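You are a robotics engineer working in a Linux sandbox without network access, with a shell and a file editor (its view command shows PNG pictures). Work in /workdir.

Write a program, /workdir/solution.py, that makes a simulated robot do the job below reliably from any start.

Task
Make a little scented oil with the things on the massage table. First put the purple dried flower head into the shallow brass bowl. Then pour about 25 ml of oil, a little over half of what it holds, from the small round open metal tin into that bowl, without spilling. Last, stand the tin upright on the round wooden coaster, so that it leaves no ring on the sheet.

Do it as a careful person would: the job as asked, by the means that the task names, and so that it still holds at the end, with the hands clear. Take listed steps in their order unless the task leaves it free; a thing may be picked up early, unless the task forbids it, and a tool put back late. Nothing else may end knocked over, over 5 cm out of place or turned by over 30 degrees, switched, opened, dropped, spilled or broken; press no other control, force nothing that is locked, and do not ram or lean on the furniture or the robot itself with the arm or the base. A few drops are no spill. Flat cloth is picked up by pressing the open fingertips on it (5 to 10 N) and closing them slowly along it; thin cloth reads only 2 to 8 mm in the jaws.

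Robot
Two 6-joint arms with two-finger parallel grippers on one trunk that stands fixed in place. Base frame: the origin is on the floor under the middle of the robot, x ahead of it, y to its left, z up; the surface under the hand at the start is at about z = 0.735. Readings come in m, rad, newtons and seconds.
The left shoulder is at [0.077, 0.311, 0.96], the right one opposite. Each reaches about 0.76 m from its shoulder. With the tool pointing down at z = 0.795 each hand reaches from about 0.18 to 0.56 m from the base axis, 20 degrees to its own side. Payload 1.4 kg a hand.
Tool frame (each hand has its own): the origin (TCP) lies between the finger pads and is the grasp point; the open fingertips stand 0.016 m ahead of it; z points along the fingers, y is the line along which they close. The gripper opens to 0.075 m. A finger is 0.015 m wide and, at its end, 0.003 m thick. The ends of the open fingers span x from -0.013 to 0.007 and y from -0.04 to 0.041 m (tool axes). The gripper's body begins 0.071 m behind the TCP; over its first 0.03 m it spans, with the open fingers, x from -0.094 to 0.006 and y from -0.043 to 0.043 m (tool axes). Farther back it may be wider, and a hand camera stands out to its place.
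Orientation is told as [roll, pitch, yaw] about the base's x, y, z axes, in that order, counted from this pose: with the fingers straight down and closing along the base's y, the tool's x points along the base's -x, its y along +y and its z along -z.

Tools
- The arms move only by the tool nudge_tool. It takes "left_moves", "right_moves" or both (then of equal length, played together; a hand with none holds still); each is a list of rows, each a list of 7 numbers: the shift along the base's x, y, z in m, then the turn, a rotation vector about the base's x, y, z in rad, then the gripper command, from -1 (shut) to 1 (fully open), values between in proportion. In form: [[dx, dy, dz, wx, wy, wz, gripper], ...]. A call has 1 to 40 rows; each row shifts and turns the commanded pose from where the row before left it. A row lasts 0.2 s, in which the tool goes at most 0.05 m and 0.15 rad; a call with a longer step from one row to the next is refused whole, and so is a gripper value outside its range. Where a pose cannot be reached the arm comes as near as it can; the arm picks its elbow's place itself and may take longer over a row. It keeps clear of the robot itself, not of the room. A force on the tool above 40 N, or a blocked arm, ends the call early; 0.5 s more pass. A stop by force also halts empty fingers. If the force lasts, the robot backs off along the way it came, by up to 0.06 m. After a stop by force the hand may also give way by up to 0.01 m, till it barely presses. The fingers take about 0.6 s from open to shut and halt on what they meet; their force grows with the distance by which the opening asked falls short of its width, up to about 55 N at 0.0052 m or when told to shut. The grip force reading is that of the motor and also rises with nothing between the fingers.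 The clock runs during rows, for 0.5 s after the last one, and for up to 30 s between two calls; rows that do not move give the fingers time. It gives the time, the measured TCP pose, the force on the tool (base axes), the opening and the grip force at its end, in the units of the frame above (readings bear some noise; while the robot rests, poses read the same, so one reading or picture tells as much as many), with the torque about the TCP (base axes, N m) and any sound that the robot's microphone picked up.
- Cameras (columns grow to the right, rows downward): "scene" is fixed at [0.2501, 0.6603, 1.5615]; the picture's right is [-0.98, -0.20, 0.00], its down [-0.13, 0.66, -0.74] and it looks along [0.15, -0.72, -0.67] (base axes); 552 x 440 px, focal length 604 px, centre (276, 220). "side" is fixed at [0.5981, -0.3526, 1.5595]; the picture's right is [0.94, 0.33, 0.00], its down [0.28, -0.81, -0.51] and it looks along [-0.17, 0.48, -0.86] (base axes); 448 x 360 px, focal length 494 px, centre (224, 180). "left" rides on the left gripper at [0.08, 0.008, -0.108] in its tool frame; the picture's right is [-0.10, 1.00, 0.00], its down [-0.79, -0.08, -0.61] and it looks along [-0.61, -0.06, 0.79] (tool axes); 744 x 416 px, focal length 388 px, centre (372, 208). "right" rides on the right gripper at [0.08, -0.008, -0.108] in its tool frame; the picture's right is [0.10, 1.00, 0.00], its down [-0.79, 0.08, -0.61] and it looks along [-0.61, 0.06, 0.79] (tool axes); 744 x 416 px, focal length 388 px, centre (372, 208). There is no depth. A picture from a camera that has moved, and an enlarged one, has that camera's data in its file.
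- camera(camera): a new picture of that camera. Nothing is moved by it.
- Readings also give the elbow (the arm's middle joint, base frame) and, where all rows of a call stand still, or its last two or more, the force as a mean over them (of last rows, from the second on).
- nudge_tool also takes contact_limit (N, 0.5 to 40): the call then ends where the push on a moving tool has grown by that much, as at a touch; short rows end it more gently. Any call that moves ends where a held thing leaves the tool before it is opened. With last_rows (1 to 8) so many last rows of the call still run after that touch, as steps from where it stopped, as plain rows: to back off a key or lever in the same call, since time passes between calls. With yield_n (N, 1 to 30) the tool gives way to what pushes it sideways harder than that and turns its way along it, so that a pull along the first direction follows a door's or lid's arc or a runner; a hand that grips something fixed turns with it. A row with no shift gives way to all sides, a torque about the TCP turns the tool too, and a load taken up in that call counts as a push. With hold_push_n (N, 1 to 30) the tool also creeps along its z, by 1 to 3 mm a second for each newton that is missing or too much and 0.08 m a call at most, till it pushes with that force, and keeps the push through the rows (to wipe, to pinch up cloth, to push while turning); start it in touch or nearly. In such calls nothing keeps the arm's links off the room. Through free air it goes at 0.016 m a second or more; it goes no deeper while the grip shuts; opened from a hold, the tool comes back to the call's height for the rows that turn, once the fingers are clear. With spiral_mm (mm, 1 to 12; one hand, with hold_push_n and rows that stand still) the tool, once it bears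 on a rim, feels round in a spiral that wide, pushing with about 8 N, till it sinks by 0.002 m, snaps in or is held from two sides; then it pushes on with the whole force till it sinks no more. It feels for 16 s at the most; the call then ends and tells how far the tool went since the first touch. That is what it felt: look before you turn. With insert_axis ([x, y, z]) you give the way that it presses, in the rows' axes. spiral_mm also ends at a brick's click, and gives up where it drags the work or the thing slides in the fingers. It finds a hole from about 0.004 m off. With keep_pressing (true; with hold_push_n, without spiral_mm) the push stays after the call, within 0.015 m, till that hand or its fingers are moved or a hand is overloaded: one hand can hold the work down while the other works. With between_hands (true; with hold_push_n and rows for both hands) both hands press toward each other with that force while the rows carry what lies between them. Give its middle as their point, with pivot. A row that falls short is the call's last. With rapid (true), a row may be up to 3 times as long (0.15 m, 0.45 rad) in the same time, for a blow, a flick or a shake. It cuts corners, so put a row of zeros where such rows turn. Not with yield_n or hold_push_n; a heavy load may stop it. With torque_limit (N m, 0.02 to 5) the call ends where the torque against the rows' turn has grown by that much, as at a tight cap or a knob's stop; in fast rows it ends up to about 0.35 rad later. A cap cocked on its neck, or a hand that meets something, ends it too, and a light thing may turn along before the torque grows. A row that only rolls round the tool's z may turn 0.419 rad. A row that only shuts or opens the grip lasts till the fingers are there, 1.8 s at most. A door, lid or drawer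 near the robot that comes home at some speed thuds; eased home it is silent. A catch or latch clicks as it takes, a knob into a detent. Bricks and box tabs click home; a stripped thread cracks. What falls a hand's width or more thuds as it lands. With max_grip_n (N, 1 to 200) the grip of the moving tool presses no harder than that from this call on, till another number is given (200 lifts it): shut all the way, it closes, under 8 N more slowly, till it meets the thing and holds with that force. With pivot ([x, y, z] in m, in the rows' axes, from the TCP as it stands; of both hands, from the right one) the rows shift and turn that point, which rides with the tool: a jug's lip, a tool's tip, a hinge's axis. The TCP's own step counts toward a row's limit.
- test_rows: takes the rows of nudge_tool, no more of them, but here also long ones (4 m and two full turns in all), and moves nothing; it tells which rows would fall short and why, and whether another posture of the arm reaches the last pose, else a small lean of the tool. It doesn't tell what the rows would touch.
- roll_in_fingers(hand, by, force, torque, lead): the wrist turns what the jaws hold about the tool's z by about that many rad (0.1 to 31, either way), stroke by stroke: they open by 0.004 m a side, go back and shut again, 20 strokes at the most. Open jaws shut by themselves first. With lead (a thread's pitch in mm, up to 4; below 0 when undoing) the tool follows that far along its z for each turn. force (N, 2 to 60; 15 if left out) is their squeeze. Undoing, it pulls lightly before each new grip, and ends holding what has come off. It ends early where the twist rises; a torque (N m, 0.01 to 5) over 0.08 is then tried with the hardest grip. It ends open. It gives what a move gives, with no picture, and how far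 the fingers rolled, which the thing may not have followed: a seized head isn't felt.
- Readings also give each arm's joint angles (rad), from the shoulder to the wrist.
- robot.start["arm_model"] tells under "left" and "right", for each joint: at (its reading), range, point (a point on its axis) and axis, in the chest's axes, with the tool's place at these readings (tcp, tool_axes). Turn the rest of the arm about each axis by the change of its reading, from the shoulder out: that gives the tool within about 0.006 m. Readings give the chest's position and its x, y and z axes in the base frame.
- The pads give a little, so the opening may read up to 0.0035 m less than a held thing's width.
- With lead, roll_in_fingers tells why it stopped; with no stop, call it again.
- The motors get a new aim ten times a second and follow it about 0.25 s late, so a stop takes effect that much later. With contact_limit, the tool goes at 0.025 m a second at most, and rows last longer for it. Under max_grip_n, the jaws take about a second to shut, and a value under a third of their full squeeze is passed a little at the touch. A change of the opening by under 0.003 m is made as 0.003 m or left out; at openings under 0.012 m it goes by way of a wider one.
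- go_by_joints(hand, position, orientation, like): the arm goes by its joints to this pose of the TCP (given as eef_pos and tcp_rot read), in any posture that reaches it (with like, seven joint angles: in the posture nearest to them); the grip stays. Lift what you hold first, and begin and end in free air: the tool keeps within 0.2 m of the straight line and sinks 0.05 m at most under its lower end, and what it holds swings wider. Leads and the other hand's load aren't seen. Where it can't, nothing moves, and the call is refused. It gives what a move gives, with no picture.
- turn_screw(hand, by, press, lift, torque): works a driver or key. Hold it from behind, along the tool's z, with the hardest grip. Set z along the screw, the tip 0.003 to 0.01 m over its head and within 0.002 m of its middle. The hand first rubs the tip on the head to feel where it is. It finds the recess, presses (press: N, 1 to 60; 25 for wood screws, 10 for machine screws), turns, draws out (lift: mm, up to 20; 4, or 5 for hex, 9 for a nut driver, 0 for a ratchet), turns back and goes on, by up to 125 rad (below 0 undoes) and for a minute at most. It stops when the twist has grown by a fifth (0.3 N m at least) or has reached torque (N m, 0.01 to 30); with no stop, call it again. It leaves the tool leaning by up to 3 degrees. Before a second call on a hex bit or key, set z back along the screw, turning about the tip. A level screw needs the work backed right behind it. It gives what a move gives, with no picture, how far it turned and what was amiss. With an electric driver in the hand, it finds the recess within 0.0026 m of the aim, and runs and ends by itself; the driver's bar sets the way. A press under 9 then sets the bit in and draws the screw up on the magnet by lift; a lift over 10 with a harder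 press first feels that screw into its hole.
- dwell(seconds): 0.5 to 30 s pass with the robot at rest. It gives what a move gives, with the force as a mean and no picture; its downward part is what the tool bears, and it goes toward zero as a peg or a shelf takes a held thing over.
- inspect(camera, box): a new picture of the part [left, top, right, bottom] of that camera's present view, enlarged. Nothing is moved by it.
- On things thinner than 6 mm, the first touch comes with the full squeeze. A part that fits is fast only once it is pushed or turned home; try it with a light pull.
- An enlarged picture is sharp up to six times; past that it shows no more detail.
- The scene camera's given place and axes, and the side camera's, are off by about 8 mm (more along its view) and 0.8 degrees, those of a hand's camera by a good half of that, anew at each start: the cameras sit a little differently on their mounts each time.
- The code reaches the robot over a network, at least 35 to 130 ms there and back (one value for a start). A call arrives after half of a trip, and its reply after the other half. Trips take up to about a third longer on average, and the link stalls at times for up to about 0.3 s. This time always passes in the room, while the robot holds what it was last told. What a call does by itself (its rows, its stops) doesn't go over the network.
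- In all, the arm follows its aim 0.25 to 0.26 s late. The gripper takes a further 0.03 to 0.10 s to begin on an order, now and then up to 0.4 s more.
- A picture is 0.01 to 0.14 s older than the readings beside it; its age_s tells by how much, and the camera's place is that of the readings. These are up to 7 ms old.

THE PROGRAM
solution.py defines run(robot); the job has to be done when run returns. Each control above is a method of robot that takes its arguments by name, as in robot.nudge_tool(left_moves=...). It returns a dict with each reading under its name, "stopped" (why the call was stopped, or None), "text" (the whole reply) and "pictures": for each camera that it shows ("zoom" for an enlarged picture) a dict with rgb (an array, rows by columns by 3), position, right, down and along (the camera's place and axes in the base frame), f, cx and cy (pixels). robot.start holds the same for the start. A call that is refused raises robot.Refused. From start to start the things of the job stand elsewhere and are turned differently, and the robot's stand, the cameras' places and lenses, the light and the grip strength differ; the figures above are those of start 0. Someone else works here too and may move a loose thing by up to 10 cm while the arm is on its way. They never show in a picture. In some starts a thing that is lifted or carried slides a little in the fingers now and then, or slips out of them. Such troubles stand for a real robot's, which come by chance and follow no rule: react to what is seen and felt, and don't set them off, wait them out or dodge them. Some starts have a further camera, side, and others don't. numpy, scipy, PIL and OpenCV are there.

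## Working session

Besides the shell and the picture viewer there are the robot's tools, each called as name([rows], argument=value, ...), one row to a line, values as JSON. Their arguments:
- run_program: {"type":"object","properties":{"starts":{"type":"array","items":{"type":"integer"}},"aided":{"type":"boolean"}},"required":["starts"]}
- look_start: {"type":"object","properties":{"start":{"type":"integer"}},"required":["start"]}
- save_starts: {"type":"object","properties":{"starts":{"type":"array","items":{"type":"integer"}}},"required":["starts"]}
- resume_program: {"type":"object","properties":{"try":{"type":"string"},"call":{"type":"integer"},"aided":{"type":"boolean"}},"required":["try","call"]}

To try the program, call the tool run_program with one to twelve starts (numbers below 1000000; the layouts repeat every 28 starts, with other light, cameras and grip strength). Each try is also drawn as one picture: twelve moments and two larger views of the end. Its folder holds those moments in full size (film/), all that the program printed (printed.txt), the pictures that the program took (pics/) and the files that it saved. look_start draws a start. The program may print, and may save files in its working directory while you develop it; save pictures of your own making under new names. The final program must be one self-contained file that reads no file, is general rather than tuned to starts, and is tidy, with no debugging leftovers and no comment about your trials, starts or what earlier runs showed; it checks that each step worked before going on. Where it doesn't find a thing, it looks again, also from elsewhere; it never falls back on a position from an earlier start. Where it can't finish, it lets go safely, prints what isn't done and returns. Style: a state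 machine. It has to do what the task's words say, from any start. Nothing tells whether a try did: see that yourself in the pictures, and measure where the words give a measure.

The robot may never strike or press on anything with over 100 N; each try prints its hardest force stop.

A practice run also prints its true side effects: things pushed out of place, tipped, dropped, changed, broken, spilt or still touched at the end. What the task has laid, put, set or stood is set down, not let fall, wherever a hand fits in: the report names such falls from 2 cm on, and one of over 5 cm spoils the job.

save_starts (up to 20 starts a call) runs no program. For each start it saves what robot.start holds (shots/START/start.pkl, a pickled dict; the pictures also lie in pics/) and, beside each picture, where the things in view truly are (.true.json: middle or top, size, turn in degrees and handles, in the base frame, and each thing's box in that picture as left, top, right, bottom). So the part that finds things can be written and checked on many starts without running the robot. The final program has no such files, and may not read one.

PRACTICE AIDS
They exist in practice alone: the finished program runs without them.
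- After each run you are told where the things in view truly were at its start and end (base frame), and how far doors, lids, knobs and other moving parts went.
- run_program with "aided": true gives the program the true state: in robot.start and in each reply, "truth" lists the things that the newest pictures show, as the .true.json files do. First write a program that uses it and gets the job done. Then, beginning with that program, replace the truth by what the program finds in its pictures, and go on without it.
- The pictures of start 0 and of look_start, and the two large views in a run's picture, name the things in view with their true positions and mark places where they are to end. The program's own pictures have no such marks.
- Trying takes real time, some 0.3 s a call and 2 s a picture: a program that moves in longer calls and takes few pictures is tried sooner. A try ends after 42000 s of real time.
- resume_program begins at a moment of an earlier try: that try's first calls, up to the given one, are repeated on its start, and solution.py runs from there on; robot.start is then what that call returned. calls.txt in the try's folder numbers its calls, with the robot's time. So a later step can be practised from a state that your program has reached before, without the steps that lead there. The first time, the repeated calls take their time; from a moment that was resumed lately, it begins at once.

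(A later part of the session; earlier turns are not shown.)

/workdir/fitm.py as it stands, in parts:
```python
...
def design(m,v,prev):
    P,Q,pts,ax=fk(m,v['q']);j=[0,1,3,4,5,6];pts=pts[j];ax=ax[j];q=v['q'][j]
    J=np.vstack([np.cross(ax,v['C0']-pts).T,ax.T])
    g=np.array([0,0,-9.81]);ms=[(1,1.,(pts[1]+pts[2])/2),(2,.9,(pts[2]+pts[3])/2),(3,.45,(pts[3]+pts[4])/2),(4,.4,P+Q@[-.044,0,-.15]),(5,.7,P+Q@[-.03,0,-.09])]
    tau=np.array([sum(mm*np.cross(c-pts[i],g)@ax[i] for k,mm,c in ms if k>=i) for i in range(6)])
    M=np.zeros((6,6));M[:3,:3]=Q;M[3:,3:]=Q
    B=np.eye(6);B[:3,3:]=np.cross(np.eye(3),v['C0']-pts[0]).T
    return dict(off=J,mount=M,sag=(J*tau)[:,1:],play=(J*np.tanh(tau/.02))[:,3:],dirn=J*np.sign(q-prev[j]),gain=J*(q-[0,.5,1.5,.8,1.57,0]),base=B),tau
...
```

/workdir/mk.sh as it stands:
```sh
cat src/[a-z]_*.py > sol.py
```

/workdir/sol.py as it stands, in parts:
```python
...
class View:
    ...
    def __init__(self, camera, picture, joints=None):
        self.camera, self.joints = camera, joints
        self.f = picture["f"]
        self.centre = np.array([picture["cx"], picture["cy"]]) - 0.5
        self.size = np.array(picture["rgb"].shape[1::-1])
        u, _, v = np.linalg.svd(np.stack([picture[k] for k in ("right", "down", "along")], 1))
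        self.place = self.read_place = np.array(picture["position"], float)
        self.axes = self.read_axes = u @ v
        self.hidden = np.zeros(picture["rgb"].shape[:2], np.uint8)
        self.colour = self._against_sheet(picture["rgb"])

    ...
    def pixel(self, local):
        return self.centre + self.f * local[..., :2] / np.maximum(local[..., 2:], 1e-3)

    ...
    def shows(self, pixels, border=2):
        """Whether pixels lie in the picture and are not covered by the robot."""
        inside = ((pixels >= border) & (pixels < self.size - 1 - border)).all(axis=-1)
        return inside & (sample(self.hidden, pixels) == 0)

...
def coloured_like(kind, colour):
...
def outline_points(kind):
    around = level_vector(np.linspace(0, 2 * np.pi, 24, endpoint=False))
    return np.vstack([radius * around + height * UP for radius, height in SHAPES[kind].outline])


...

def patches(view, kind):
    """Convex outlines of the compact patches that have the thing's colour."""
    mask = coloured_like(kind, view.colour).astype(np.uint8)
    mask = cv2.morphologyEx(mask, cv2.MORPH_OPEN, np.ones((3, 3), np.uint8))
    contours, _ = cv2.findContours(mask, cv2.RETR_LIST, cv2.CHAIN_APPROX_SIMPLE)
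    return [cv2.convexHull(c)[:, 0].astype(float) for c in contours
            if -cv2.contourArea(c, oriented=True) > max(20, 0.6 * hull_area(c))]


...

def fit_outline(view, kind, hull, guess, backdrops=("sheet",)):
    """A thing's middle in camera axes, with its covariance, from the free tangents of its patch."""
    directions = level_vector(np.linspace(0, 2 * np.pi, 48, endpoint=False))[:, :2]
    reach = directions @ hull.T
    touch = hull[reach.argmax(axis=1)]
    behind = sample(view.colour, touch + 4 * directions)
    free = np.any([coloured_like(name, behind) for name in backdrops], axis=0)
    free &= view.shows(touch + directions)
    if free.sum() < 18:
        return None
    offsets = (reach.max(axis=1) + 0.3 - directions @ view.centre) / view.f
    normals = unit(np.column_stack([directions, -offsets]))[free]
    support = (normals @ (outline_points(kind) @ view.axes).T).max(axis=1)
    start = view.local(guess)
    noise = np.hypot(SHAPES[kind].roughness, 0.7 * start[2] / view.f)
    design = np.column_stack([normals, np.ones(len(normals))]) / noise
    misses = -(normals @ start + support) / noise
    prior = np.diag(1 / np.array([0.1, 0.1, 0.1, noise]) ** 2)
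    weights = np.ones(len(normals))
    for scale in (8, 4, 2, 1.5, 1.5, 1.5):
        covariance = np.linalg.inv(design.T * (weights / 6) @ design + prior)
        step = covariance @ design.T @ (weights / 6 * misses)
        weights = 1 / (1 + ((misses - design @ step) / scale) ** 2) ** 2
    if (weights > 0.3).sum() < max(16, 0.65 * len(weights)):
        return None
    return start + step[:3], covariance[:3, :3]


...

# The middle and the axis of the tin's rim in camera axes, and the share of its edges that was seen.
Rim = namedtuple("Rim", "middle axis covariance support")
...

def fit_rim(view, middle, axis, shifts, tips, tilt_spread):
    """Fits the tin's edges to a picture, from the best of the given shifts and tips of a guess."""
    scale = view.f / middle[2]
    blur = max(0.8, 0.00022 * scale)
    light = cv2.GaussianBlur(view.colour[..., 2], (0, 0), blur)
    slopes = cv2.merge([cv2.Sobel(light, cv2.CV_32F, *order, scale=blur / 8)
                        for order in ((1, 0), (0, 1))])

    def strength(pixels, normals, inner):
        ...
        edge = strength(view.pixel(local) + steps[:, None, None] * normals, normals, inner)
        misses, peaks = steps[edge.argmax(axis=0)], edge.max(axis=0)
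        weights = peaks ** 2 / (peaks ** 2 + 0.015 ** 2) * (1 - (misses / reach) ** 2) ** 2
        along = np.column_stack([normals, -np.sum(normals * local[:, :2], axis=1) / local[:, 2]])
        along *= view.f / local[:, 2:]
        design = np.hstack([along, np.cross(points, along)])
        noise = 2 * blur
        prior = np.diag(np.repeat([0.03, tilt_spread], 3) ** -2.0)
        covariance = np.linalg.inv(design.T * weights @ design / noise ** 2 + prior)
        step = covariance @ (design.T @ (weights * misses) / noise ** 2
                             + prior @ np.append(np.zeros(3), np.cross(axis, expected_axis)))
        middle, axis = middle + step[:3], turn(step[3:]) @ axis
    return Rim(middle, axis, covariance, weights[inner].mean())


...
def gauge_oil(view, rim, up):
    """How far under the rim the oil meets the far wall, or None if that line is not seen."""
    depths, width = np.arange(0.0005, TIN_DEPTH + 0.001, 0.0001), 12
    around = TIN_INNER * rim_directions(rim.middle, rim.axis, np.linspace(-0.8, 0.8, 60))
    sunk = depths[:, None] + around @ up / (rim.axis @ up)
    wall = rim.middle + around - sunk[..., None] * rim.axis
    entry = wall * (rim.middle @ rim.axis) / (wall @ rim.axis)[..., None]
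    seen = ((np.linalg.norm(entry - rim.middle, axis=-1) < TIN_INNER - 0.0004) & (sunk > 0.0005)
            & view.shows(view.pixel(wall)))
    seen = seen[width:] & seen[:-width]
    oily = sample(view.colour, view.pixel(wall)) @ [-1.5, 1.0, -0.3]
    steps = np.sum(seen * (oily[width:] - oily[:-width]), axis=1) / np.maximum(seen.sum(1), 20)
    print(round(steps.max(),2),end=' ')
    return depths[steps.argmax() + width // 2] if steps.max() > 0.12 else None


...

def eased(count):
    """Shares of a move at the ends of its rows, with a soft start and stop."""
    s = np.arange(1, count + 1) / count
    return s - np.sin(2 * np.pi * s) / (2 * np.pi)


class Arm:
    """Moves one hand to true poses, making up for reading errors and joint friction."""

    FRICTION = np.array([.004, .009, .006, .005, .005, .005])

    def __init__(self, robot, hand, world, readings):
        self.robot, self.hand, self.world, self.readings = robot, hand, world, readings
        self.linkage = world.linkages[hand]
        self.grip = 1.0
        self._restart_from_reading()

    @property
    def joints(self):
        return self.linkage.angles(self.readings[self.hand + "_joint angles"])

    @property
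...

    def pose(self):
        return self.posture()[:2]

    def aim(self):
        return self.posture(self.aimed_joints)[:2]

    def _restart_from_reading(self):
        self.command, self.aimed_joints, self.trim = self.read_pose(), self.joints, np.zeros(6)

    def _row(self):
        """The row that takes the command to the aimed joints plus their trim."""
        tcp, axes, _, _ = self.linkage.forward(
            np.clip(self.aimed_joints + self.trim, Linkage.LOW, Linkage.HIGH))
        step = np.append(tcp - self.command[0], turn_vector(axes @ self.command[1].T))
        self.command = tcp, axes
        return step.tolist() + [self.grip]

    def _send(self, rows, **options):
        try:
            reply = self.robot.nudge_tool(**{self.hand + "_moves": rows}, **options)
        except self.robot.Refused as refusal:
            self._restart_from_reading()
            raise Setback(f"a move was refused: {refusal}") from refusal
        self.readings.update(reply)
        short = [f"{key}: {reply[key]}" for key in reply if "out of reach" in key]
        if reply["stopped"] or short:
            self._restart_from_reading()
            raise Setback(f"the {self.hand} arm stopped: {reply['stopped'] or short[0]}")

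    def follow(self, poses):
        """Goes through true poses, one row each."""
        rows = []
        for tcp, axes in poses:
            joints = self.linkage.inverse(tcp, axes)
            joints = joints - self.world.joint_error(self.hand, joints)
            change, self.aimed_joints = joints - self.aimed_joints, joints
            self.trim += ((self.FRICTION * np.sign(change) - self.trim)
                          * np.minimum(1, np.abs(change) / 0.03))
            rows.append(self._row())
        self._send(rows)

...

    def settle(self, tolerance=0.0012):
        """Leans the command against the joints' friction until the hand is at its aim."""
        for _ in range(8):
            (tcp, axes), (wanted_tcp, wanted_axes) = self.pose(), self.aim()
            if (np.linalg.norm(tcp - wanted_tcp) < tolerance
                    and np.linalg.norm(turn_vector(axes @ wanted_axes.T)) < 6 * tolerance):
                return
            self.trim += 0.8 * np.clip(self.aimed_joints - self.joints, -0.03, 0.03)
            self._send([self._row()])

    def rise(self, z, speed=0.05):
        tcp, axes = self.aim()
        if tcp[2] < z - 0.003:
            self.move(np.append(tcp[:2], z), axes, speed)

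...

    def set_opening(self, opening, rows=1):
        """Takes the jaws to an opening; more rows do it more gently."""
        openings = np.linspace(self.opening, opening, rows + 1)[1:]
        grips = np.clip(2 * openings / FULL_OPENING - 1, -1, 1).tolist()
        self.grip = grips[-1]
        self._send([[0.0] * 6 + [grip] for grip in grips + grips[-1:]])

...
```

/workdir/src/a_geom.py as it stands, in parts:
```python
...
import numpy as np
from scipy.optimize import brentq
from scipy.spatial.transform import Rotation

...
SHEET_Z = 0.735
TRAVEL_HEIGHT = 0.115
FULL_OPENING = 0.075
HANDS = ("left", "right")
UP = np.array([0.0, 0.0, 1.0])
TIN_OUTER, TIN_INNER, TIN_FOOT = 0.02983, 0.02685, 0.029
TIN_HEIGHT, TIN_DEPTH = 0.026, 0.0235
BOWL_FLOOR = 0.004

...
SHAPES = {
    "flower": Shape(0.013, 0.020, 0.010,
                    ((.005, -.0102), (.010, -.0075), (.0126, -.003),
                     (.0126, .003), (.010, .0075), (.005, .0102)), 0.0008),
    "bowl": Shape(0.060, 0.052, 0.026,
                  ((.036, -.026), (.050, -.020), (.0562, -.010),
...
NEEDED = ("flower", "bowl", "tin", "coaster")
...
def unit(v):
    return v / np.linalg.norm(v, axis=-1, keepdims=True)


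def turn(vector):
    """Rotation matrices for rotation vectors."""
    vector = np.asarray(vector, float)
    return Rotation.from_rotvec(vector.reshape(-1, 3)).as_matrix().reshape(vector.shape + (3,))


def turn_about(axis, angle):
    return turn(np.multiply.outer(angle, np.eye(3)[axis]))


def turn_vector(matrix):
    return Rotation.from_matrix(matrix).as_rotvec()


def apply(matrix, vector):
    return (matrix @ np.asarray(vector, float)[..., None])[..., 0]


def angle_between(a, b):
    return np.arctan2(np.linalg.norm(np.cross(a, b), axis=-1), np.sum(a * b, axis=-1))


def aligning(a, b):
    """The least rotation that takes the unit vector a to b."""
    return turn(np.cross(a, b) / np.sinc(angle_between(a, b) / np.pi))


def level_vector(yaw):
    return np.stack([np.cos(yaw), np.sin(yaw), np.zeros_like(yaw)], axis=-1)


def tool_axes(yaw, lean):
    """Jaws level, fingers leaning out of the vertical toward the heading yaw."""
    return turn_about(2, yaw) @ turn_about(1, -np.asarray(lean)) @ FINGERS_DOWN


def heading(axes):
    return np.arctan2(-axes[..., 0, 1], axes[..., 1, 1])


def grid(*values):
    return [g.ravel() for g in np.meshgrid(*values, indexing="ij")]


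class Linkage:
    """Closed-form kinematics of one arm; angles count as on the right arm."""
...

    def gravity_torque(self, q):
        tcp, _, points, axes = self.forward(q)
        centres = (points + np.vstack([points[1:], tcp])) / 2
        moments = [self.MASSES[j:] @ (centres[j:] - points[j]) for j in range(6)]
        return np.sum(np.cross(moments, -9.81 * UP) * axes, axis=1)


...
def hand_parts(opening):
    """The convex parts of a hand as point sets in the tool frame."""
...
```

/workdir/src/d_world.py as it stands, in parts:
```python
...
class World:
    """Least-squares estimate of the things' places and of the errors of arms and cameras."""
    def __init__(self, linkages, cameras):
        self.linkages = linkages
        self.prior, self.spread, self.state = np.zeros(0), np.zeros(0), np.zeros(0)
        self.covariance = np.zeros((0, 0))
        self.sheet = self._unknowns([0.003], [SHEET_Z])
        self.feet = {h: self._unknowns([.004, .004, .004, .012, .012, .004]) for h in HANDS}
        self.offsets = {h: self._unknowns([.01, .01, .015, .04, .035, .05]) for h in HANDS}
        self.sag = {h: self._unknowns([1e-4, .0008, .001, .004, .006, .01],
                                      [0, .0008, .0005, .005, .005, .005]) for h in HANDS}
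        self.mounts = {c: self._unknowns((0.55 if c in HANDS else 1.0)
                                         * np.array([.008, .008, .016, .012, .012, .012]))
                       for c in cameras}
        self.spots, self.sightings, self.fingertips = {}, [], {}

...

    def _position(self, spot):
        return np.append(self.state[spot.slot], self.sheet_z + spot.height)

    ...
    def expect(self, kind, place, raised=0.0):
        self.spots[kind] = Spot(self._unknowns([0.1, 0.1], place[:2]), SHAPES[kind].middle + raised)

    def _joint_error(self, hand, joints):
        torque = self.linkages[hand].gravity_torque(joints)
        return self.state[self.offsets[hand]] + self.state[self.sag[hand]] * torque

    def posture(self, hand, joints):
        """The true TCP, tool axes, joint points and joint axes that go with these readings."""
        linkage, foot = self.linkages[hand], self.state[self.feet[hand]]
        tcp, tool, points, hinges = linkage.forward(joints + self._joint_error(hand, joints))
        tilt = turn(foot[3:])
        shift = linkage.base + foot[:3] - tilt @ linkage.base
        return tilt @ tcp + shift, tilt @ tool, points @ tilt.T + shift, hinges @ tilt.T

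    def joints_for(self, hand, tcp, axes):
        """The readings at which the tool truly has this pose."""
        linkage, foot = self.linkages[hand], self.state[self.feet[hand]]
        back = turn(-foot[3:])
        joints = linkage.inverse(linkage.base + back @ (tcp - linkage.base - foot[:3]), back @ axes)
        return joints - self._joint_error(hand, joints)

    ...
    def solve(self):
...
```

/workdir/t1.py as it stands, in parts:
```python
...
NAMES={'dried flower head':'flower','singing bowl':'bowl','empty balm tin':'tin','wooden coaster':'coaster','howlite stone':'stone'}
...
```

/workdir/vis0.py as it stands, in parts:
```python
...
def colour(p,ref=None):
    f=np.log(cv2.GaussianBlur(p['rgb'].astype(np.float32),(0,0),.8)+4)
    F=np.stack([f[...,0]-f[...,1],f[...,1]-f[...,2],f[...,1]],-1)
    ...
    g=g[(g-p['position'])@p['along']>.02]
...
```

```bash
cd /workdir && python3 - <<'E'
import re
s=open('src/e_arm.py').read()
s=s.replace('''class Arm:
    """Moves one hand to true poses, making up for reading errors and joint friction."""

    FRICTION = np.array([.004, .009, .006, .005, .005, .005])
''','''class Arm:
    """Moves one hand to true poses, making up for reading errors and joint friction."""

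    FRICTION = np.array([.004, .009, .006, .005, .005, .005])
    BACKLASH = np.array([.0024, .0005, 0, 0, .001, .0005])
''')
s=s.replace('''        self.grip = 1.0
        self._restart''','''        self.grip, self.slack = 1.0, np.zeros(6)
        self.load = self.hold = None
        self._restart''')
s=s.replace('''self.readings[self.hand + "_joint angles"])
''','''self.readings[self.hand + "_joint angles"]) + self.slack
''')
a=s.index('    def posture(');b=s.index('    def _restart_from')
s=s[:a]+'''    def pose(self):
        return self.world.posture(self.hand, self.joints)[:2]

    def aim(self):
        return self.world.posture(self.hand, self.aimed_joints)[:2]

    def solids(self):
        """The convex parts of the hand and of a tin in it, as point sets in the base frame."""
        tcp, axes = self.pose()
        parts = hand_parts(self.opening) + ([tin_points(self.hold)] if self.hold else [])
        return [tcp + part @ axes.T for part in parts]

'''+s[b:]
s=s.replace('''        self.readings.update(reply)
''','''        before = self.joints
        self.readings.update(reply)
        self.slack = np.clip(self.slack + before - self.joints, -self.BACKLASH, self.BACKLASH)
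''')
a=s.index('    def follow(');b=s.index('    def settle(')
s=s[:a]+'''    def follow(self, tcps, frames):
        """Goes through true poses, one row each."""
        rows = []
        for tcp, axes in zip(tcps, frames):
            joints = self.world.joints_for(self.hand, tcp, axes)
            change, self.aimed_joints = joints - self.aimed_joints, joints
            self.trim += ((self.FRICTION * np.sign(change) - self.trim)
                          * np.minimum(1, np.abs(change) / 0.03))
            rows.append(self._row())
        self._send(rows)

    def move(self, tcp, axes, speed=0.09):
        origin = self.aim()
        length = max(np.linalg.norm(tcp - origin[0]),
                     0.35 * np.linalg.norm(turn_vector(axes @ origin[1].T)))
        for shares in eased_calls(length / speed):
            self.follow(*self.linkage.swing(origin, (tcp, axes), shares))

'''+s[b:]
a=s.index('def eased(');b=s.index('class Arm')
s=s[:a]+'''def eased_calls(seconds):
    """Shares of a move at the ends of its rows, call by call, each with a soft start and stop."""
    rows = int(np.ceil(seconds / ROW_SECONDS)) + 4
    calls = int(np.ceil(rows / 40))
    s = np.linspace(0, 1, rows // calls + 1)[1:]
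    return [(call + s - np.sin(2 * np.pi * s) / (2 * np.pi)) / calls for call in range(calls)]


'''+s[b:]
a=s.index('    def rise(');b=s.index('    def set_opening')
s=s[:a]+'''    def rise(self):
        """Goes straight up until the hand is over everything on the sheet."""
        tcp, axes = self.aim()
        if self.world.aloft(tcp)[2] > tcp[2] + 0.003:
            self.move(self.world.aloft(tcp), axes, 0.025 if self.load else 0.05)

    def travel(self, tcp, axes):
        """Goes to a pose over the top of everything on the sheet."""
        speed = 0.05 if self.load else 0.09
        self.rise()
        self.move(self.world.aloft(tcp), axes, speed)
        if tcp[2] < self.world.aloft(tcp)[2]:
            self.move(tcp, axes, speed / 2)

    def park(self):
        """Swings out of the other arm's way; a held tin keeps its tilt."""
        tcp, axes = self.aim()
        if self.hold:
            swing = turn_about(2, -self.linkage.azimuth(tcp))
            goal = self.linkage.base + swing @ (self.world.aloft(tcp) - self.linkage.base)
            axes = swing @ axes
        else:
            yaw = -0.8 * self.linkage.mirror
            goal, axes = self.linkage.base + 0.25 * level_vector(yaw) + 0.03 * UP, tool_axes(yaw, 0.1)
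        if np.linalg.norm(goal - tcp) > 0.03:
            self.travel(goal, axes)

'''+s[b:]
open('src/e_arm.py','w').write(s)

s=open('src/d_world.py').read()
s=s.replace('''    def _position(self''','''    def aloft(self, tcp):
        """Points raised, where need be, to the height at which hands travel."""
        return np.maximum(tcp, [-np.inf, -np.inf, self.sheet_z + TRAVEL_HEIGHT])

    def _position(self''')
open('src/d_world.py','w').write(s)

s=open('src/a_geom.py').read()
s=s.replace('''TRAVEL_HEIGHT = 0.115
''','''TRAVEL_HEIGHT = 0.1
ROW_SECONDS = 0.2
''')
s=s.replace('''    def gravity_torque(''','''    def swing(self, origin, goal, shares):
        """Poses on a swing round the shoulder; a tilt that both ends share is kept throughout."""
        def polar(tcp, axes):
            azimuth, yaw = self.azimuth(tcp), heading(axes)
            aside = (yaw - azimuth + np.pi) % (2 * np.pi) - np.pi
            radius = np.linalg.norm((tcp - self.base)[:2])
            return np.array([radius, azimuth, tcp[2], azimuth + aside]), turn_about(2, -yaw) @ axes

        (first, tilt), (last, last_tilt) = polar(*origin), polar(*goal)
        radius, azimuth, z, yaw = (first + np.outer(shares, last - first)).T
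        tcp = self.base + radius[:, None] * level_vector(azimuth)
        tcp[:, 2] = z
        tipping = turn(np.outer(shares, turn_vector(last_tilt @ tilt.T)))
        return tcp, turn_about(2, yaw) @ tipping @ tilt

    def gravity_torque(''')
s=s.replace("return turn(np.cross(a, b) / np.sinc(angle_between(a, b) / np.pi))","return turn(np.cross(a, b) / np.sinc(angle_between(a, b) / np.pi)[..., None])")
s=s.replace('''def level_vector(''','''def level_distance(a, b):
    return np.linalg.norm((a - b)[..., :2], axis=-1)


def level_vector(''')
s=s.replace("radius = np.linalg.norm((tcp - self.base)[:2])","radius = level_distance(tcp, self.base)")
open('src/a_geom.py','w').write(s)

s=open('src/c_tin.py').read()
s=s.replace("    print(round(steps.max(),2),end=' ')\n","")
a=s.index('# The middle and the axis');b=s.index('def fit_rim')
s=s[:a]+'''# The middle and the axis of the tin's rim, in the axes of a camera or of the tool that holds it.
Rim = namedtuple("Rim", "middle axis")


def oil_kept(tilt):
    """The most oil, in ml, that the tin keeps at a tilt."""
    x = TIN_INNER * np.linspace(-1, 1, 400)
    depth = np.maximum(TIN_DEPTH - (TIN_INNER - x) * np.tan(tilt), 0)
    return 2e6 * np.sum(depth * np.sqrt(TIN_INNER ** 2 - x ** 2)) * (x[1] - x[0])


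def tilt_keeping(ml):
    tilts = np.linspace(MOST_TILT, 0, 120)
    return np.interp(ml, [oil_kept(tilt) for tilt in tilts], tilts)


def tin_points(rim):
    ring = TIN_OUTER * level_vector(np.linspace(0, 2 * np.pi, 20)) @ aligning(-UP, rim.axis).T
    return rim.middle + np.vstack([ring, ring - TIN_HEIGHT * rim.axis])


def rim_directions(middle, axis, angles):
    """Unit vectors in the plane of the rim; angle 0 points away from the camera."""
    away = unit(middle - (middle @ axis) * axis)
    return np.outer(np.cos(angles), away) + np.outer(np.sin(angles), np.cross(axis, away))


def tin_edges(middle, axis):
    """Points on the tin's visible edges about the rim's middle, their outward directions in the
    picture, and which of them are on the rim's inner edge, where the inside is the darker."""
    around = rim_directions(middle, axis, (np.arange(60) + 0.5) * np.pi / 30)
    near = around[around @ middle < -TIN_OUTER - 0.01]
    inner, outer = (around, around) if unit(middle) @ axis < -0.06 else (around[:0], near)
    grazing = np.arccos(-TIN_OUTER / max(np.linalg.norm(np.cross(middle, axis)), TIN_OUTER))
    flanks = rim_directions(middle, axis, np.tile([grazing, -grazing], 8))
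    points = np.vstack([TIN_INNER * inner, TIN_OUTER * outer, TIN_FOOT * near - TIN_HEIGHT * axis,
                        TIN_OUTER * flanks - np.outer(np.linspace(0.003, 0.02, 16), axis)])
    tangents = np.vstack([np.cross(axis, np.vstack([inner, outer, near])), np.tile(axis, (16, 1))])
    normals = np.cross(middle + points, tangents)
    return points, unit(normals[:, :2]), np.arange(len(points)) < len(inner)


'''+s[b:]
s=s.replace('''        covariance = np.linalg.inv(design.T * weights @ design / noise ** 2 + prior)
        step = covariance @ (design.T @ (weights * misses) / noise ** 2
                             + prior @ np.append(np.zeros(3), np.cross(axis, expected_axis)))''','''        step = np.linalg.solve(design.T * weights @ design / noise ** 2 + prior,
                               design.T @ (weights * misses) / noise ** 2
                               + prior @ np.append(np.zeros(3), np.cross(axis, expected_axis)))''')
s=s.replace("    return Rim(middle, axis, covariance, weights[inner].mean())","""    support = weights[inner].mean() if inner.any() else weights.mean()
    return Rim(middle, axis) if support > 0.4 else None""")
s=s.replace('''"""How far under the rim the oil meets the far wall, or None if that line is not seen."""''','''"""The oil in the tin in ml, by where it meets the far wall; None if that is not seen."""''')
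s=s.replace("    return depths[steps.argmax() + width // 2] if steps.max() > 0.12 else None","""    height = TIN_DEPTH - MENISCUS - depths[steps.argmax() + width // 2]
    return 1e6 * np.pi * TIN_INNER ** 2 * height if steps.max() > 0.12 else None""")
open('src/c_tin.py','w').write(s)
s=open('src/a_geom.py').read()
s=s.replace("BOWL_FLOOR = 0.004","MENISCUS = 0.0015\nMOST_TILT = np.radians(75)\nBOWL_FLOOR = 0.004\nSTAND_FRONT, STAND_TOP = 0.165, 0.865")
s=s.replace("from scipy.optimize import brentq\n","")
open('src/a_geom.py','w').write(s)
s=open('src/b_vision.py').read()
s=s.replace('''        self.colour = self._against''','''        self.slope, self.seen = None, set()
        self.colour = self._against''')
s=s.replace('''def fit_outline(view, kind, hull, guess, backdrops=("sheet",)):''','''def patch_about(view, kind, place):
    """The convex outline of all that has the thing's colour about the place where it should be."""
    model = outline_points(kind)
    local = view.local(place + model + 0.012 * unit(model))
    if local[:, 2].min() < 0.02:
        return None
    region = np.zeros_like(view.hidden)
    cv2.fillConvexPoly(region, cv2.convexHull(view.pixel(local).astype(np.int32)), 1)
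    pixels = cv2.findNonZero(colour_mask(view, kind) & region)
    return None if pixels is None or len(pixels) < 30 else cv2.convexHull(pixels)[:, 0].astype(float)


def fit_outline(view, kind, hull, guess):''')
s=s.replace('''    free = np.any([coloured_like(name, behind) for name in backdrops], axis=0)
    free &= view.shows(touch + directions)
''','''    free = coloured_like("sheet", behind) & view.shows(touch + directions)
''')
s=s.replace('''def patches(view, kind):
    """Convex outlines of the compact patches that have the thing's colour."""
    mask = coloured_like(kind, view.colour).astype(np.uint8)
    mask = cv2.morphologyEx(mask, cv2.MORPH_OPEN, np.ones((3, 3), np.uint8))
    contours, _ = cv2.findContours(mask, ''','''def colour_mask(view, kind):
    mask = coloured_like(kind, view.colour).astype(np.uint8)
    return cv2.morphologyEx(mask, cv2.MORPH_OPEN, np.ones((3, 3), np.uint8))


def patches(view, kind):
    """Convex outlines of the compact patches that have the thing's colour."""
    contours, _ = cv2.findContours(colour_mask(view, kind), ''')
open('src/b_vision.py','w').write(s)
E
cat > src/f_plan.py <<'E'
# ---------------------------------------------------------------- choosing poses

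ASIDES = np.linspace(-1.7, 1.7, 23)
FLOWER_OPENING = 0.048
LIP_HEIGHT = SHAPES["bowl"].height + 0.038

# A way to work at a thing: its cost, the tool's axes, and the TCP as seen from the thing.
Reach = namedtuple("Reach", "cost axes offset")
# A way to pour: its cost, the hand's heading, and whether the tin tips forward (1) or back (-1).
Pour = namedtuple("Pour", "cost yaw sense")


def grasp_offset(axes, kind, height):
    """The TCP, from a thing's middle, that sets the pads on its axis with the tips just clear."""
    lowest = apply(axes, [0.007, 0, 0.016])[..., 2:]
    tcp_height = 0.004 - lowest
    across = -0.002 * axes[..., 0]
    pad = across + axes[..., 2] * (height - tcp_height - across[..., 2:]) / axes[..., 2, 2:]
    return (height - SHAPES[kind].middle) * UP - pad


def level_axes(hold, yaw):
    """Tool axes with this heading that keep the held tin upright."""
    axes = tool_axes(yaw, np.arctan2(-hold.axis[0], -hold.axis[2]))
    return aligning(apply(axes, hold.axis), UP) @ axes


def pouring_pose(hold, lip, yaw, sense, tilt):
    """The tool's pose with the tin tipped about its lip."""
    outward = np.asarray(sense)[..., None] * level_vector(yaw)
    tipping = turn(np.cross(UP, outward) * np.asarray(tilt)[..., None])
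    axes = tipping @ level_axes(hold, yaw)
    return lip - TIN_OUTER * apply(tipping, outward) - apply(axes, hold.middle), axes


class Planner:
    """Picks for one arm the headings and leans that are well in reach and clear of everything."""

    def __init__(self, world, hand):
        self.world, self.linkage = world, world.linkages[hand]

    def clearance(self, tcp, axes, opening=FULL_OPENING, target=None):
        """The least gap between the hand and the stand, the sheet or a thing other than target."""
        model = np.vstack(hand_parts(opening))
        points = tcp[..., None, :] + model @ np.swapaxes(axes, -1, -2)
        heights = points[..., 2] - self.world.sheet_z
        gaps = [np.maximum(points[..., 0] - STAND_FRONT, points[..., 2] - STAND_TOP) - 0.008,
                level_distance(points, self.linkage.base) - 0.075,
                np.where(model[:, 2] < -0.03, heights, 1)]
        for kind in filter(self.world.knows, NEEDED):
            beside = level_distance(points, self.world.place(kind)) - SHAPES[kind].radius
            over = heights - SHAPES[kind].height
            if kind != target:
                gaps.append(np.maximum(beside, over))
            elif kind == "bowl":
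                gaps.append(np.maximum(np.abs(beside + 0.004) - 0.004, over))
        return np.min(gaps, axis=(0, -1))

    def cost(self, tcp, axes, opening=FULL_OPENING, target=None):
        margin, gap = self.linkage.margin(tcp, axes), self.clearance(tcp, axes, opening, target)
        cost = 2 * np.exp(-np.abs(margin) / 0.1) + 4 * np.exp(-np.abs(gap) / 0.008)
        return np.where((margin > 0.03) & (gap > 0.003), cost, np.inf)

    def _best_reach(self, kind, asides, axes, offsets, opening, extra=0.0):
        tcp = self.world.place(kind) + offsets
        way_down = [tcp + share * (self.world.aloft(tcp) - tcp) for share in (0, 0.4, 1)]
        costs = np.max([self.cost(point, axes, opening, kind) for point in way_down], axis=0)
        costs += 0.3 * asides ** 2 + extra
        for side in (-1, 1):
            finger = tcp + side * (opening / 2 + 0.005) * axes[..., 1]
            costs += 3 * np.exp(-(self.world.stone_distance(finger) / 0.035) ** 2)
        best = costs.argmin()
        return Reach(costs[best], axes[best], offsets[best])

    def _yaws(self, kind, asides=ASIDES):
        return self.linkage.azimuth(self.world.place(kind)) + asides

    def flower_grasp(self):
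        asides, leans = grid(ASIDES, np.linspace(0, 0.9, 13))
        axes = tool_axes(self._yaws("flower", asides), leans)
        return self._best_reach("flower", asides, axes, grasp_offset(axes, "flower", 0.011),
                                FLOWER_OPENING, 2 * (leans - 0.1) ** 2)

    def flower_release(self):
        asides, leans = grid(ASIDES, np.linspace(0, 0.7, 11))
        axes = tool_axes(self._yaws("bowl", asides), leans)
        raised = BOWL_FLOOR + 0.003 + SHAPES["flower"].middle - SHAPES["bowl"].middle
        return self._best_reach("bowl", asides, axes, grasp_offset(axes, "flower", 0.011) + raised * UP,
                                FLOWER_OPENING, 2 * (leans - 0.2) ** 2)

    def tin_grasp(self, tilt):
        """The best grasp that also allows pouring at this tilt and standing the tin on the coaster."""
        options = []
        for lean in np.linspace(0, 0.92, 24):
            axes = tool_axes(self._yaws("tin"), lean)
            grasp = self._best_reach("tin", ASIDES, axes, grasp_offset(axes, "tin", 0.016),
                                     FULL_OPENING, 6 * (lean - 0.25) ** 2)
            if np.isfinite(grasp.cost):
                hold = Rim((TIN_HEIGHT / 2 * UP - grasp.offset) @ grasp.axes, UP @ grasp.axes)
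                later = self.pours(hold, tilt)[0].cost + self.tin_release(hold).cost
                grasp = grasp._replace(cost=grasp.cost + later)
            options.append(grasp)
        return min(options, key=lambda option: option.cost)

    def tin_release(self, hold):
        axes = level_axes(hold, self._yaws("coaster"))
        offsets = (SHAPES["coaster"].middle + TIN_HEIGHT) * UP - apply(axes, hold.middle)
        return self._best_reach("coaster", ASIDES, axes, offsets, FULL_OPENING)

    def lip(self):
        return self.world.place("bowl") + (LIP_HEIGHT - SHAPES["bowl"].middle) * UP

    def pours(self, hold, tilt):
        """The ways to pour, the best one first."""
        asides, senses = grid(ASIDES, (1, -1))
        yaws = self._yaws("bowl", asides)
        costs = np.max([self.cost(*pouring_pose(hold, self.lip(), yaws, senses, share * tilt))
                        for share in (0, 0.4, 0.8, 1.1)], axis=0)
        return sorted(map(Pour, costs + 0.3 * asides ** 2 + 0.3 * (senses < 0), yaws, senses))

    def way_is_free(self, origin, goal):
        ends = [(self.world.aloft(tcp), axes) for tcp, axes in (origin, goal)]
        return np.isfinite(self.cost(*self.linkage.swing(*ends, np.linspace(0.15, 0.85, 8)))).all()

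    def viewpoints(self, kind):
        """Easy poses, over everything on the sheet, that turn the hand's camera toward a thing."""
        place = self.world.place(kind)
        asides, leans, backs, sides, heights = grid(
            np.linspace(-1.2, 1.2, 7), (0, 0.25, 0.5), (0.02, 0.08, 0.14, 0.2), (-0.07, 0, 0.07),
            (0.005, 0.06))
        axes = tool_axes(self._yaws(kind, asides), leans)
        tcp = (self.world.aloft(place) - backs[:, None] * level_vector(heading(axes))
               + sides[:, None] * axes[..., 1] + heights[:, None] * UP)
        easy = (self.cost(tcp, axes) < 0.7) & (np.abs(tcp[:, 1]) < max(0.42, abs(place[1])))
        return tcp[easy], axes[easy]


E
python3 - <<'E'
s=open('/workdir/src/d_world.py').read()
s=s.replace("self.spots, self.sightings, self.fingertips = {}, [], {}","self.spots, self.sightings, self.fingertips, self.stones = {}, [], {}, []")
s=s.replace('''    def _joint_error(''','''    def stone_distance(self, points):
        """How far points are from the place where the white stone was seen most often."""
        if not self.stones:
            return np.inf
        stones = np.array(self.stones)
        votes = np.sum(level_distance(stones[:, None], stones) < 0.02, axis=1)
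        return level_distance(points, stones[votes == votes.max()][-1])

    def _joint_error(''',1)
open('/workdir/src/d_world.py','w').write(s)
E
sh mk.sh
cat > t5.py <<'E'
from sol import *
import pickle,json,time,sys
from t1 import NAMES
TILT=np.radians(float(sys.argv[1]))
def desc(pl,k,r):
    a=(heading(r.axes)-pl.linkage.azimuth(pl.world.place(k))+np.pi)%(2*np.pi)-np.pi
    return f'{k[:2]} c{r.cost:.1f} a{a:+.1f} l{np.arccos(-r.axes[2,2]):.2f}'
for s in range(18):
    d=pickle.load(open(f'shots/{s}/start.pkl','rb'));T={}
    for c in d['pictures']:
        for t in json.load(open(f'shots/{s}/pics/000_{c}.true.json'))['things']: T[NAMES.get(t['name'],t['name'])]=np.array(t['centre'])
    W=World({h:Linkage(h,d) for h in HANDS},d['pictures'])
    for k in NEEDED: W.expect(k,T[k])
    if 'stone' in T: W.stones.append(T['stone'])
    P={h:Planner(W,h) for h in HANDS};t=time.time()
    h=min(HANDS,key=lambda h:P[h].flower_grasp().cost+P[h].flower_release().cost);pl=P[h];o=f"{s:2} {h[0]} {desc(pl,'flower',pl.flower_grasp())} {desc(pl,'bowl',pl.flower_release())} | "
    G={h:P[h].tin_grasp(TILT) for h in HANDS};h=min(G,key=lambda h:G[h].cost);pl=P[h];g=G[h];hold=Rim((.013*UP-g.offset)@g.axes,UP@g.axes);po=pl.pours(hold,TILT)[0];rl=pl.tin_release(hold)
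    pp=pouring_pose(hold,pl.lip(),po.yaw,po.sense,0)
    print(o,h[0],desc(pl,'tin',g),f"pour c{po.cost:.1f} a{po.yaw-pl.linkage.azimuth(T['bowl']):+.1f} {po.sense:+}",desc(pl,'coaster',rl),pl.way_is_free((T['tin']+g.offset,g.axes),pp),pl.way_is_free(pp,(T['coaster']+rl.offset,rl.axes)),len(pl.viewpoints('tin')[0]),round(time.time()-t,1))
E
python3 t5.py 62; python3 t5.py 40 | cut -c1-3,50-
```

```text
 0 l fl c0.2 a+0.5 l0.15 bo c1.7 a+0.0 l0.21 |  r ti c4.9 a+0.0 l0.88 pour c1.0 a+1.2 +1 co c0.5 a-0.3 l0.88 True True 400 0.5
 1 r fl c0.0 a+0.0 l0.15 bo c1.7 a+0.0 l0.21 |  r ti c1.8 a+0.6 l0.52 pour c1.1 a-1.4 +1 co c0.1 a+0.0 l0.52 True True 256 0.6
 2 r fl c0.2 a+0.0 l0.37 bo c1.7 a+0.0 l0.21 |  r ti c1.9 a+0.0 l0.52 pour c1.3 a+1.5 +1 co c0.1 a+0.0 l0.52 True True 308 0.5
 3 l fl c0.0 a+0.0 l0.07 bo c1.7 a+0.0 l0.21 |  l ti cinf a-1.7 l0.00 pour c1.4 a+1.2 -1 co cinf a-1.7 l0.00 False False 32 0.5
 4 l fl c0.0 a+0.0 l0.07 bo c1.7 a+0.0 l0.21 |  r ti c0.9 a+0.0 l0.20 pour c0.9 a-0.3 -1 co c0.0 a+0.0 l0.20 True True 343 0.6
 5 r fl c0.8 a+0.5 l0.45 bo c1.7 a+0.0 l0.21 |  r ti c1.5 a+0.0 l0.48 pour c1.1 a-1.4 +1 co c0.0 a+0.0 l0.48 True True 398 0.6
 6 l fl c1.1 a-0.8 l0.53 bo c1.7 a+0.0 l0.21 |  l ti cinf a-1.1 l0.00 pour cinf a-1.7 -1 co cinf a-1.7 l0.00 True False 411 0.6
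 7 r fl c0.1 a+0.0 l0.23 bo c1.7 a+0.0 l0.21 |  r ti c1.0 a+0.0 l0.20 pour c1.0 a-0.6 -1 co c0.0 a+0.0 l0.20 True True 262 0.4
 8 r fl c0.2 a+0.3 l0.23 bo c1.7 a+0.0 l0.21 |  r ti c1.7 a+0.9 l0.28 pour c1.0 a-0.8 -1 co c0.1 a+0.0 l0.28 True True 121 0.5
 9 r fl c0.2 a+0.0 l0.37 bo c1.7 a+0.0 l0.21 |  r ti c2.6 a+0.0 l0.76 pour c0.8 a+0.9 +1 co c0.1 a+0.0 l0.76 True True 333 0.5
10 l fl c0.1 a-0.5 l0.00 bo c1.7 a+0.0 l0.21 |  r ti c2.6 a+1.1 l0.28 pour c1.0 a+0.6 -1 co c0.0 a+0.0 l0.28 True True 125 0.6
11 r fl c0.0 a+0.0 l0.15 bo c1.7 a+0.0 l0.21 |  r ti c5.5 a+0.9 l0.00 pour c0.8 a+0.0 -1 co c1.4 a-1.7 l0.00 True True 67 0.3
12 l fl c0.0 a+0.0 l0.07 bo c1.7 a+0.0 l0.21 |  l ti c4.5 a+0.0 l0.88 pour c0.6 a-0.3 +1 co c0.4 a+0.0 l0.88 True True 278 0.6
13 r fl c0.1 a+0.0 l0.30 bo c1.7 a+0.0 l0.21 |  r ti c2.0 a-0.2 l0.60 pour c1.1 a-1.4 +1 co c0.1 a+0.0 l0.60 True True 254 0.5
14 l fl c0.1 a-0.3 l0.15 bo c2.2 a+0.0 l0.35 |  r ti c1.5 a+0.0 l0.52 pour c0.9 a-1.1 +1 co c0.1 a+0.0 l0.52 True True 287 0.5
15 l fl c0.1 a-0.2 l0.07 bo c1.7 a+0.0 l0.21 |  l ti c1.4 a+0.0 l0.48 pour c1.0 a-1.2 +1 co c0.0 a+0.0 l0.48 True True 274 0.6
16 r fl c0.1 a+0.2 l0.07 bo c1.7 a+0.0 l0.21 |  r ti c1.4 a+1.1 l0.16 pour c0.8 a+0.0 -1 co c0.0 a+0.0 l0.16 True True 119 0.6
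17 r fl c0.0 a+0.0 l0.15 bo c1.7 a+0.0 l0.21 |  l ti cinf a-1.7 l0.00 pour cinf a-1.7 -1 co cinf a-1.7 l0.00 False False 0 0.5
 0  ti c4.4 a+0.0 l0.88 pour c0.5 a+0.0 +1 co c0.5 a-0.3 l0.88 True True 400 0.6
 1  ti c1.4 a+0.6 l0.52 pour c0.7 a-0.6 +1 co c0.1 a+0.0 l0.52 True True 256 0.5
 2  ti c1.4 a+0.0 l0.52 pour c0.8 a+0.0 -1 co c0.1 a+0.0 l0.52 True True 308 0.4
 3  ti c2.8 a+0.0 l0.72 pour c1.3 a+0.3 -1 co c0.1 a+0.0 l0.72 True True 439 0.5
 4  ti c0.9 a+0.0 l0.24 pour c0.8 a+0.0 -1 co c0.0 a+0.0 l0.24 True True 343 0.6
 5  ti c1.1 a-0.2 l0.44 pour c0.8 a+0.9 +1 co c0.0 a+0.0 l0.44 True True 398 0.6
 6  ti c1.8 a+0.6 l0.60 pour c0.8 a+0.0 -1 co c0.1 a+0.0 l0.60 True True 411 0.8
 7  ti c0.7 a+0.0 l0.36 pour c0.6 a+0.3 +1 co c0.0 a+0.0 l0.36 True True 262 0.7
 8  ti c1.5 a+0.9 l0.32 pour c0.8 a+0.0 -1 co c0.0 a+0.0 l0.32 True True 121 0.9
 9  ti c2.4 a+0.0 l0.76 pour c0.6 a+0.0 +1 co c0.1 a+0.0 l0.76 True True 333 0.7
10  ti c2.5 a+1.1 l0.32 pour c0.8 a+0.0 -1 co c0.0 a+0.0 l0.32 True True 125 0.7
11  ti c5.5 a+0.9 l0.00 pour c0.8 a+0.0 -1 co c1.4 a-1.7 l0.00 True True 67 0.3
12  ti c1.7 a+0.0 l0.60 pour c0.8 a+0.0 -1 co c0.1 a+0.0 l0.60 True True 428 0.6
13  ti c1.5 a-0.2 l0.60 pour c0.6 a-0.5 +1 co c0.1 a+0.0 l0.60 True True 254 0.5
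14  ti c1.1 a+0.0 l0.52 pour c0.5 a+0.0 +1 co c0.1 a+0.0 l0.52 True True 287 0.5
15  ti c0.8 a+0.0 l0.44 pour c0.5 a+0.0 +1 co c0.0 a+0.0 l0.44 True True 274 0.6
16  ti c1.3 a+1.1 l0.20 pour c0.8 a+0.0 -1 co c0.0 a+0.0 l0.20 True True 119 0.5
17  ti c3.0 a+0.0 l0.80 pour c0.5 a+0.0 +1 co c0.4 a-0.5 l0.80 True True 276 0.5
```

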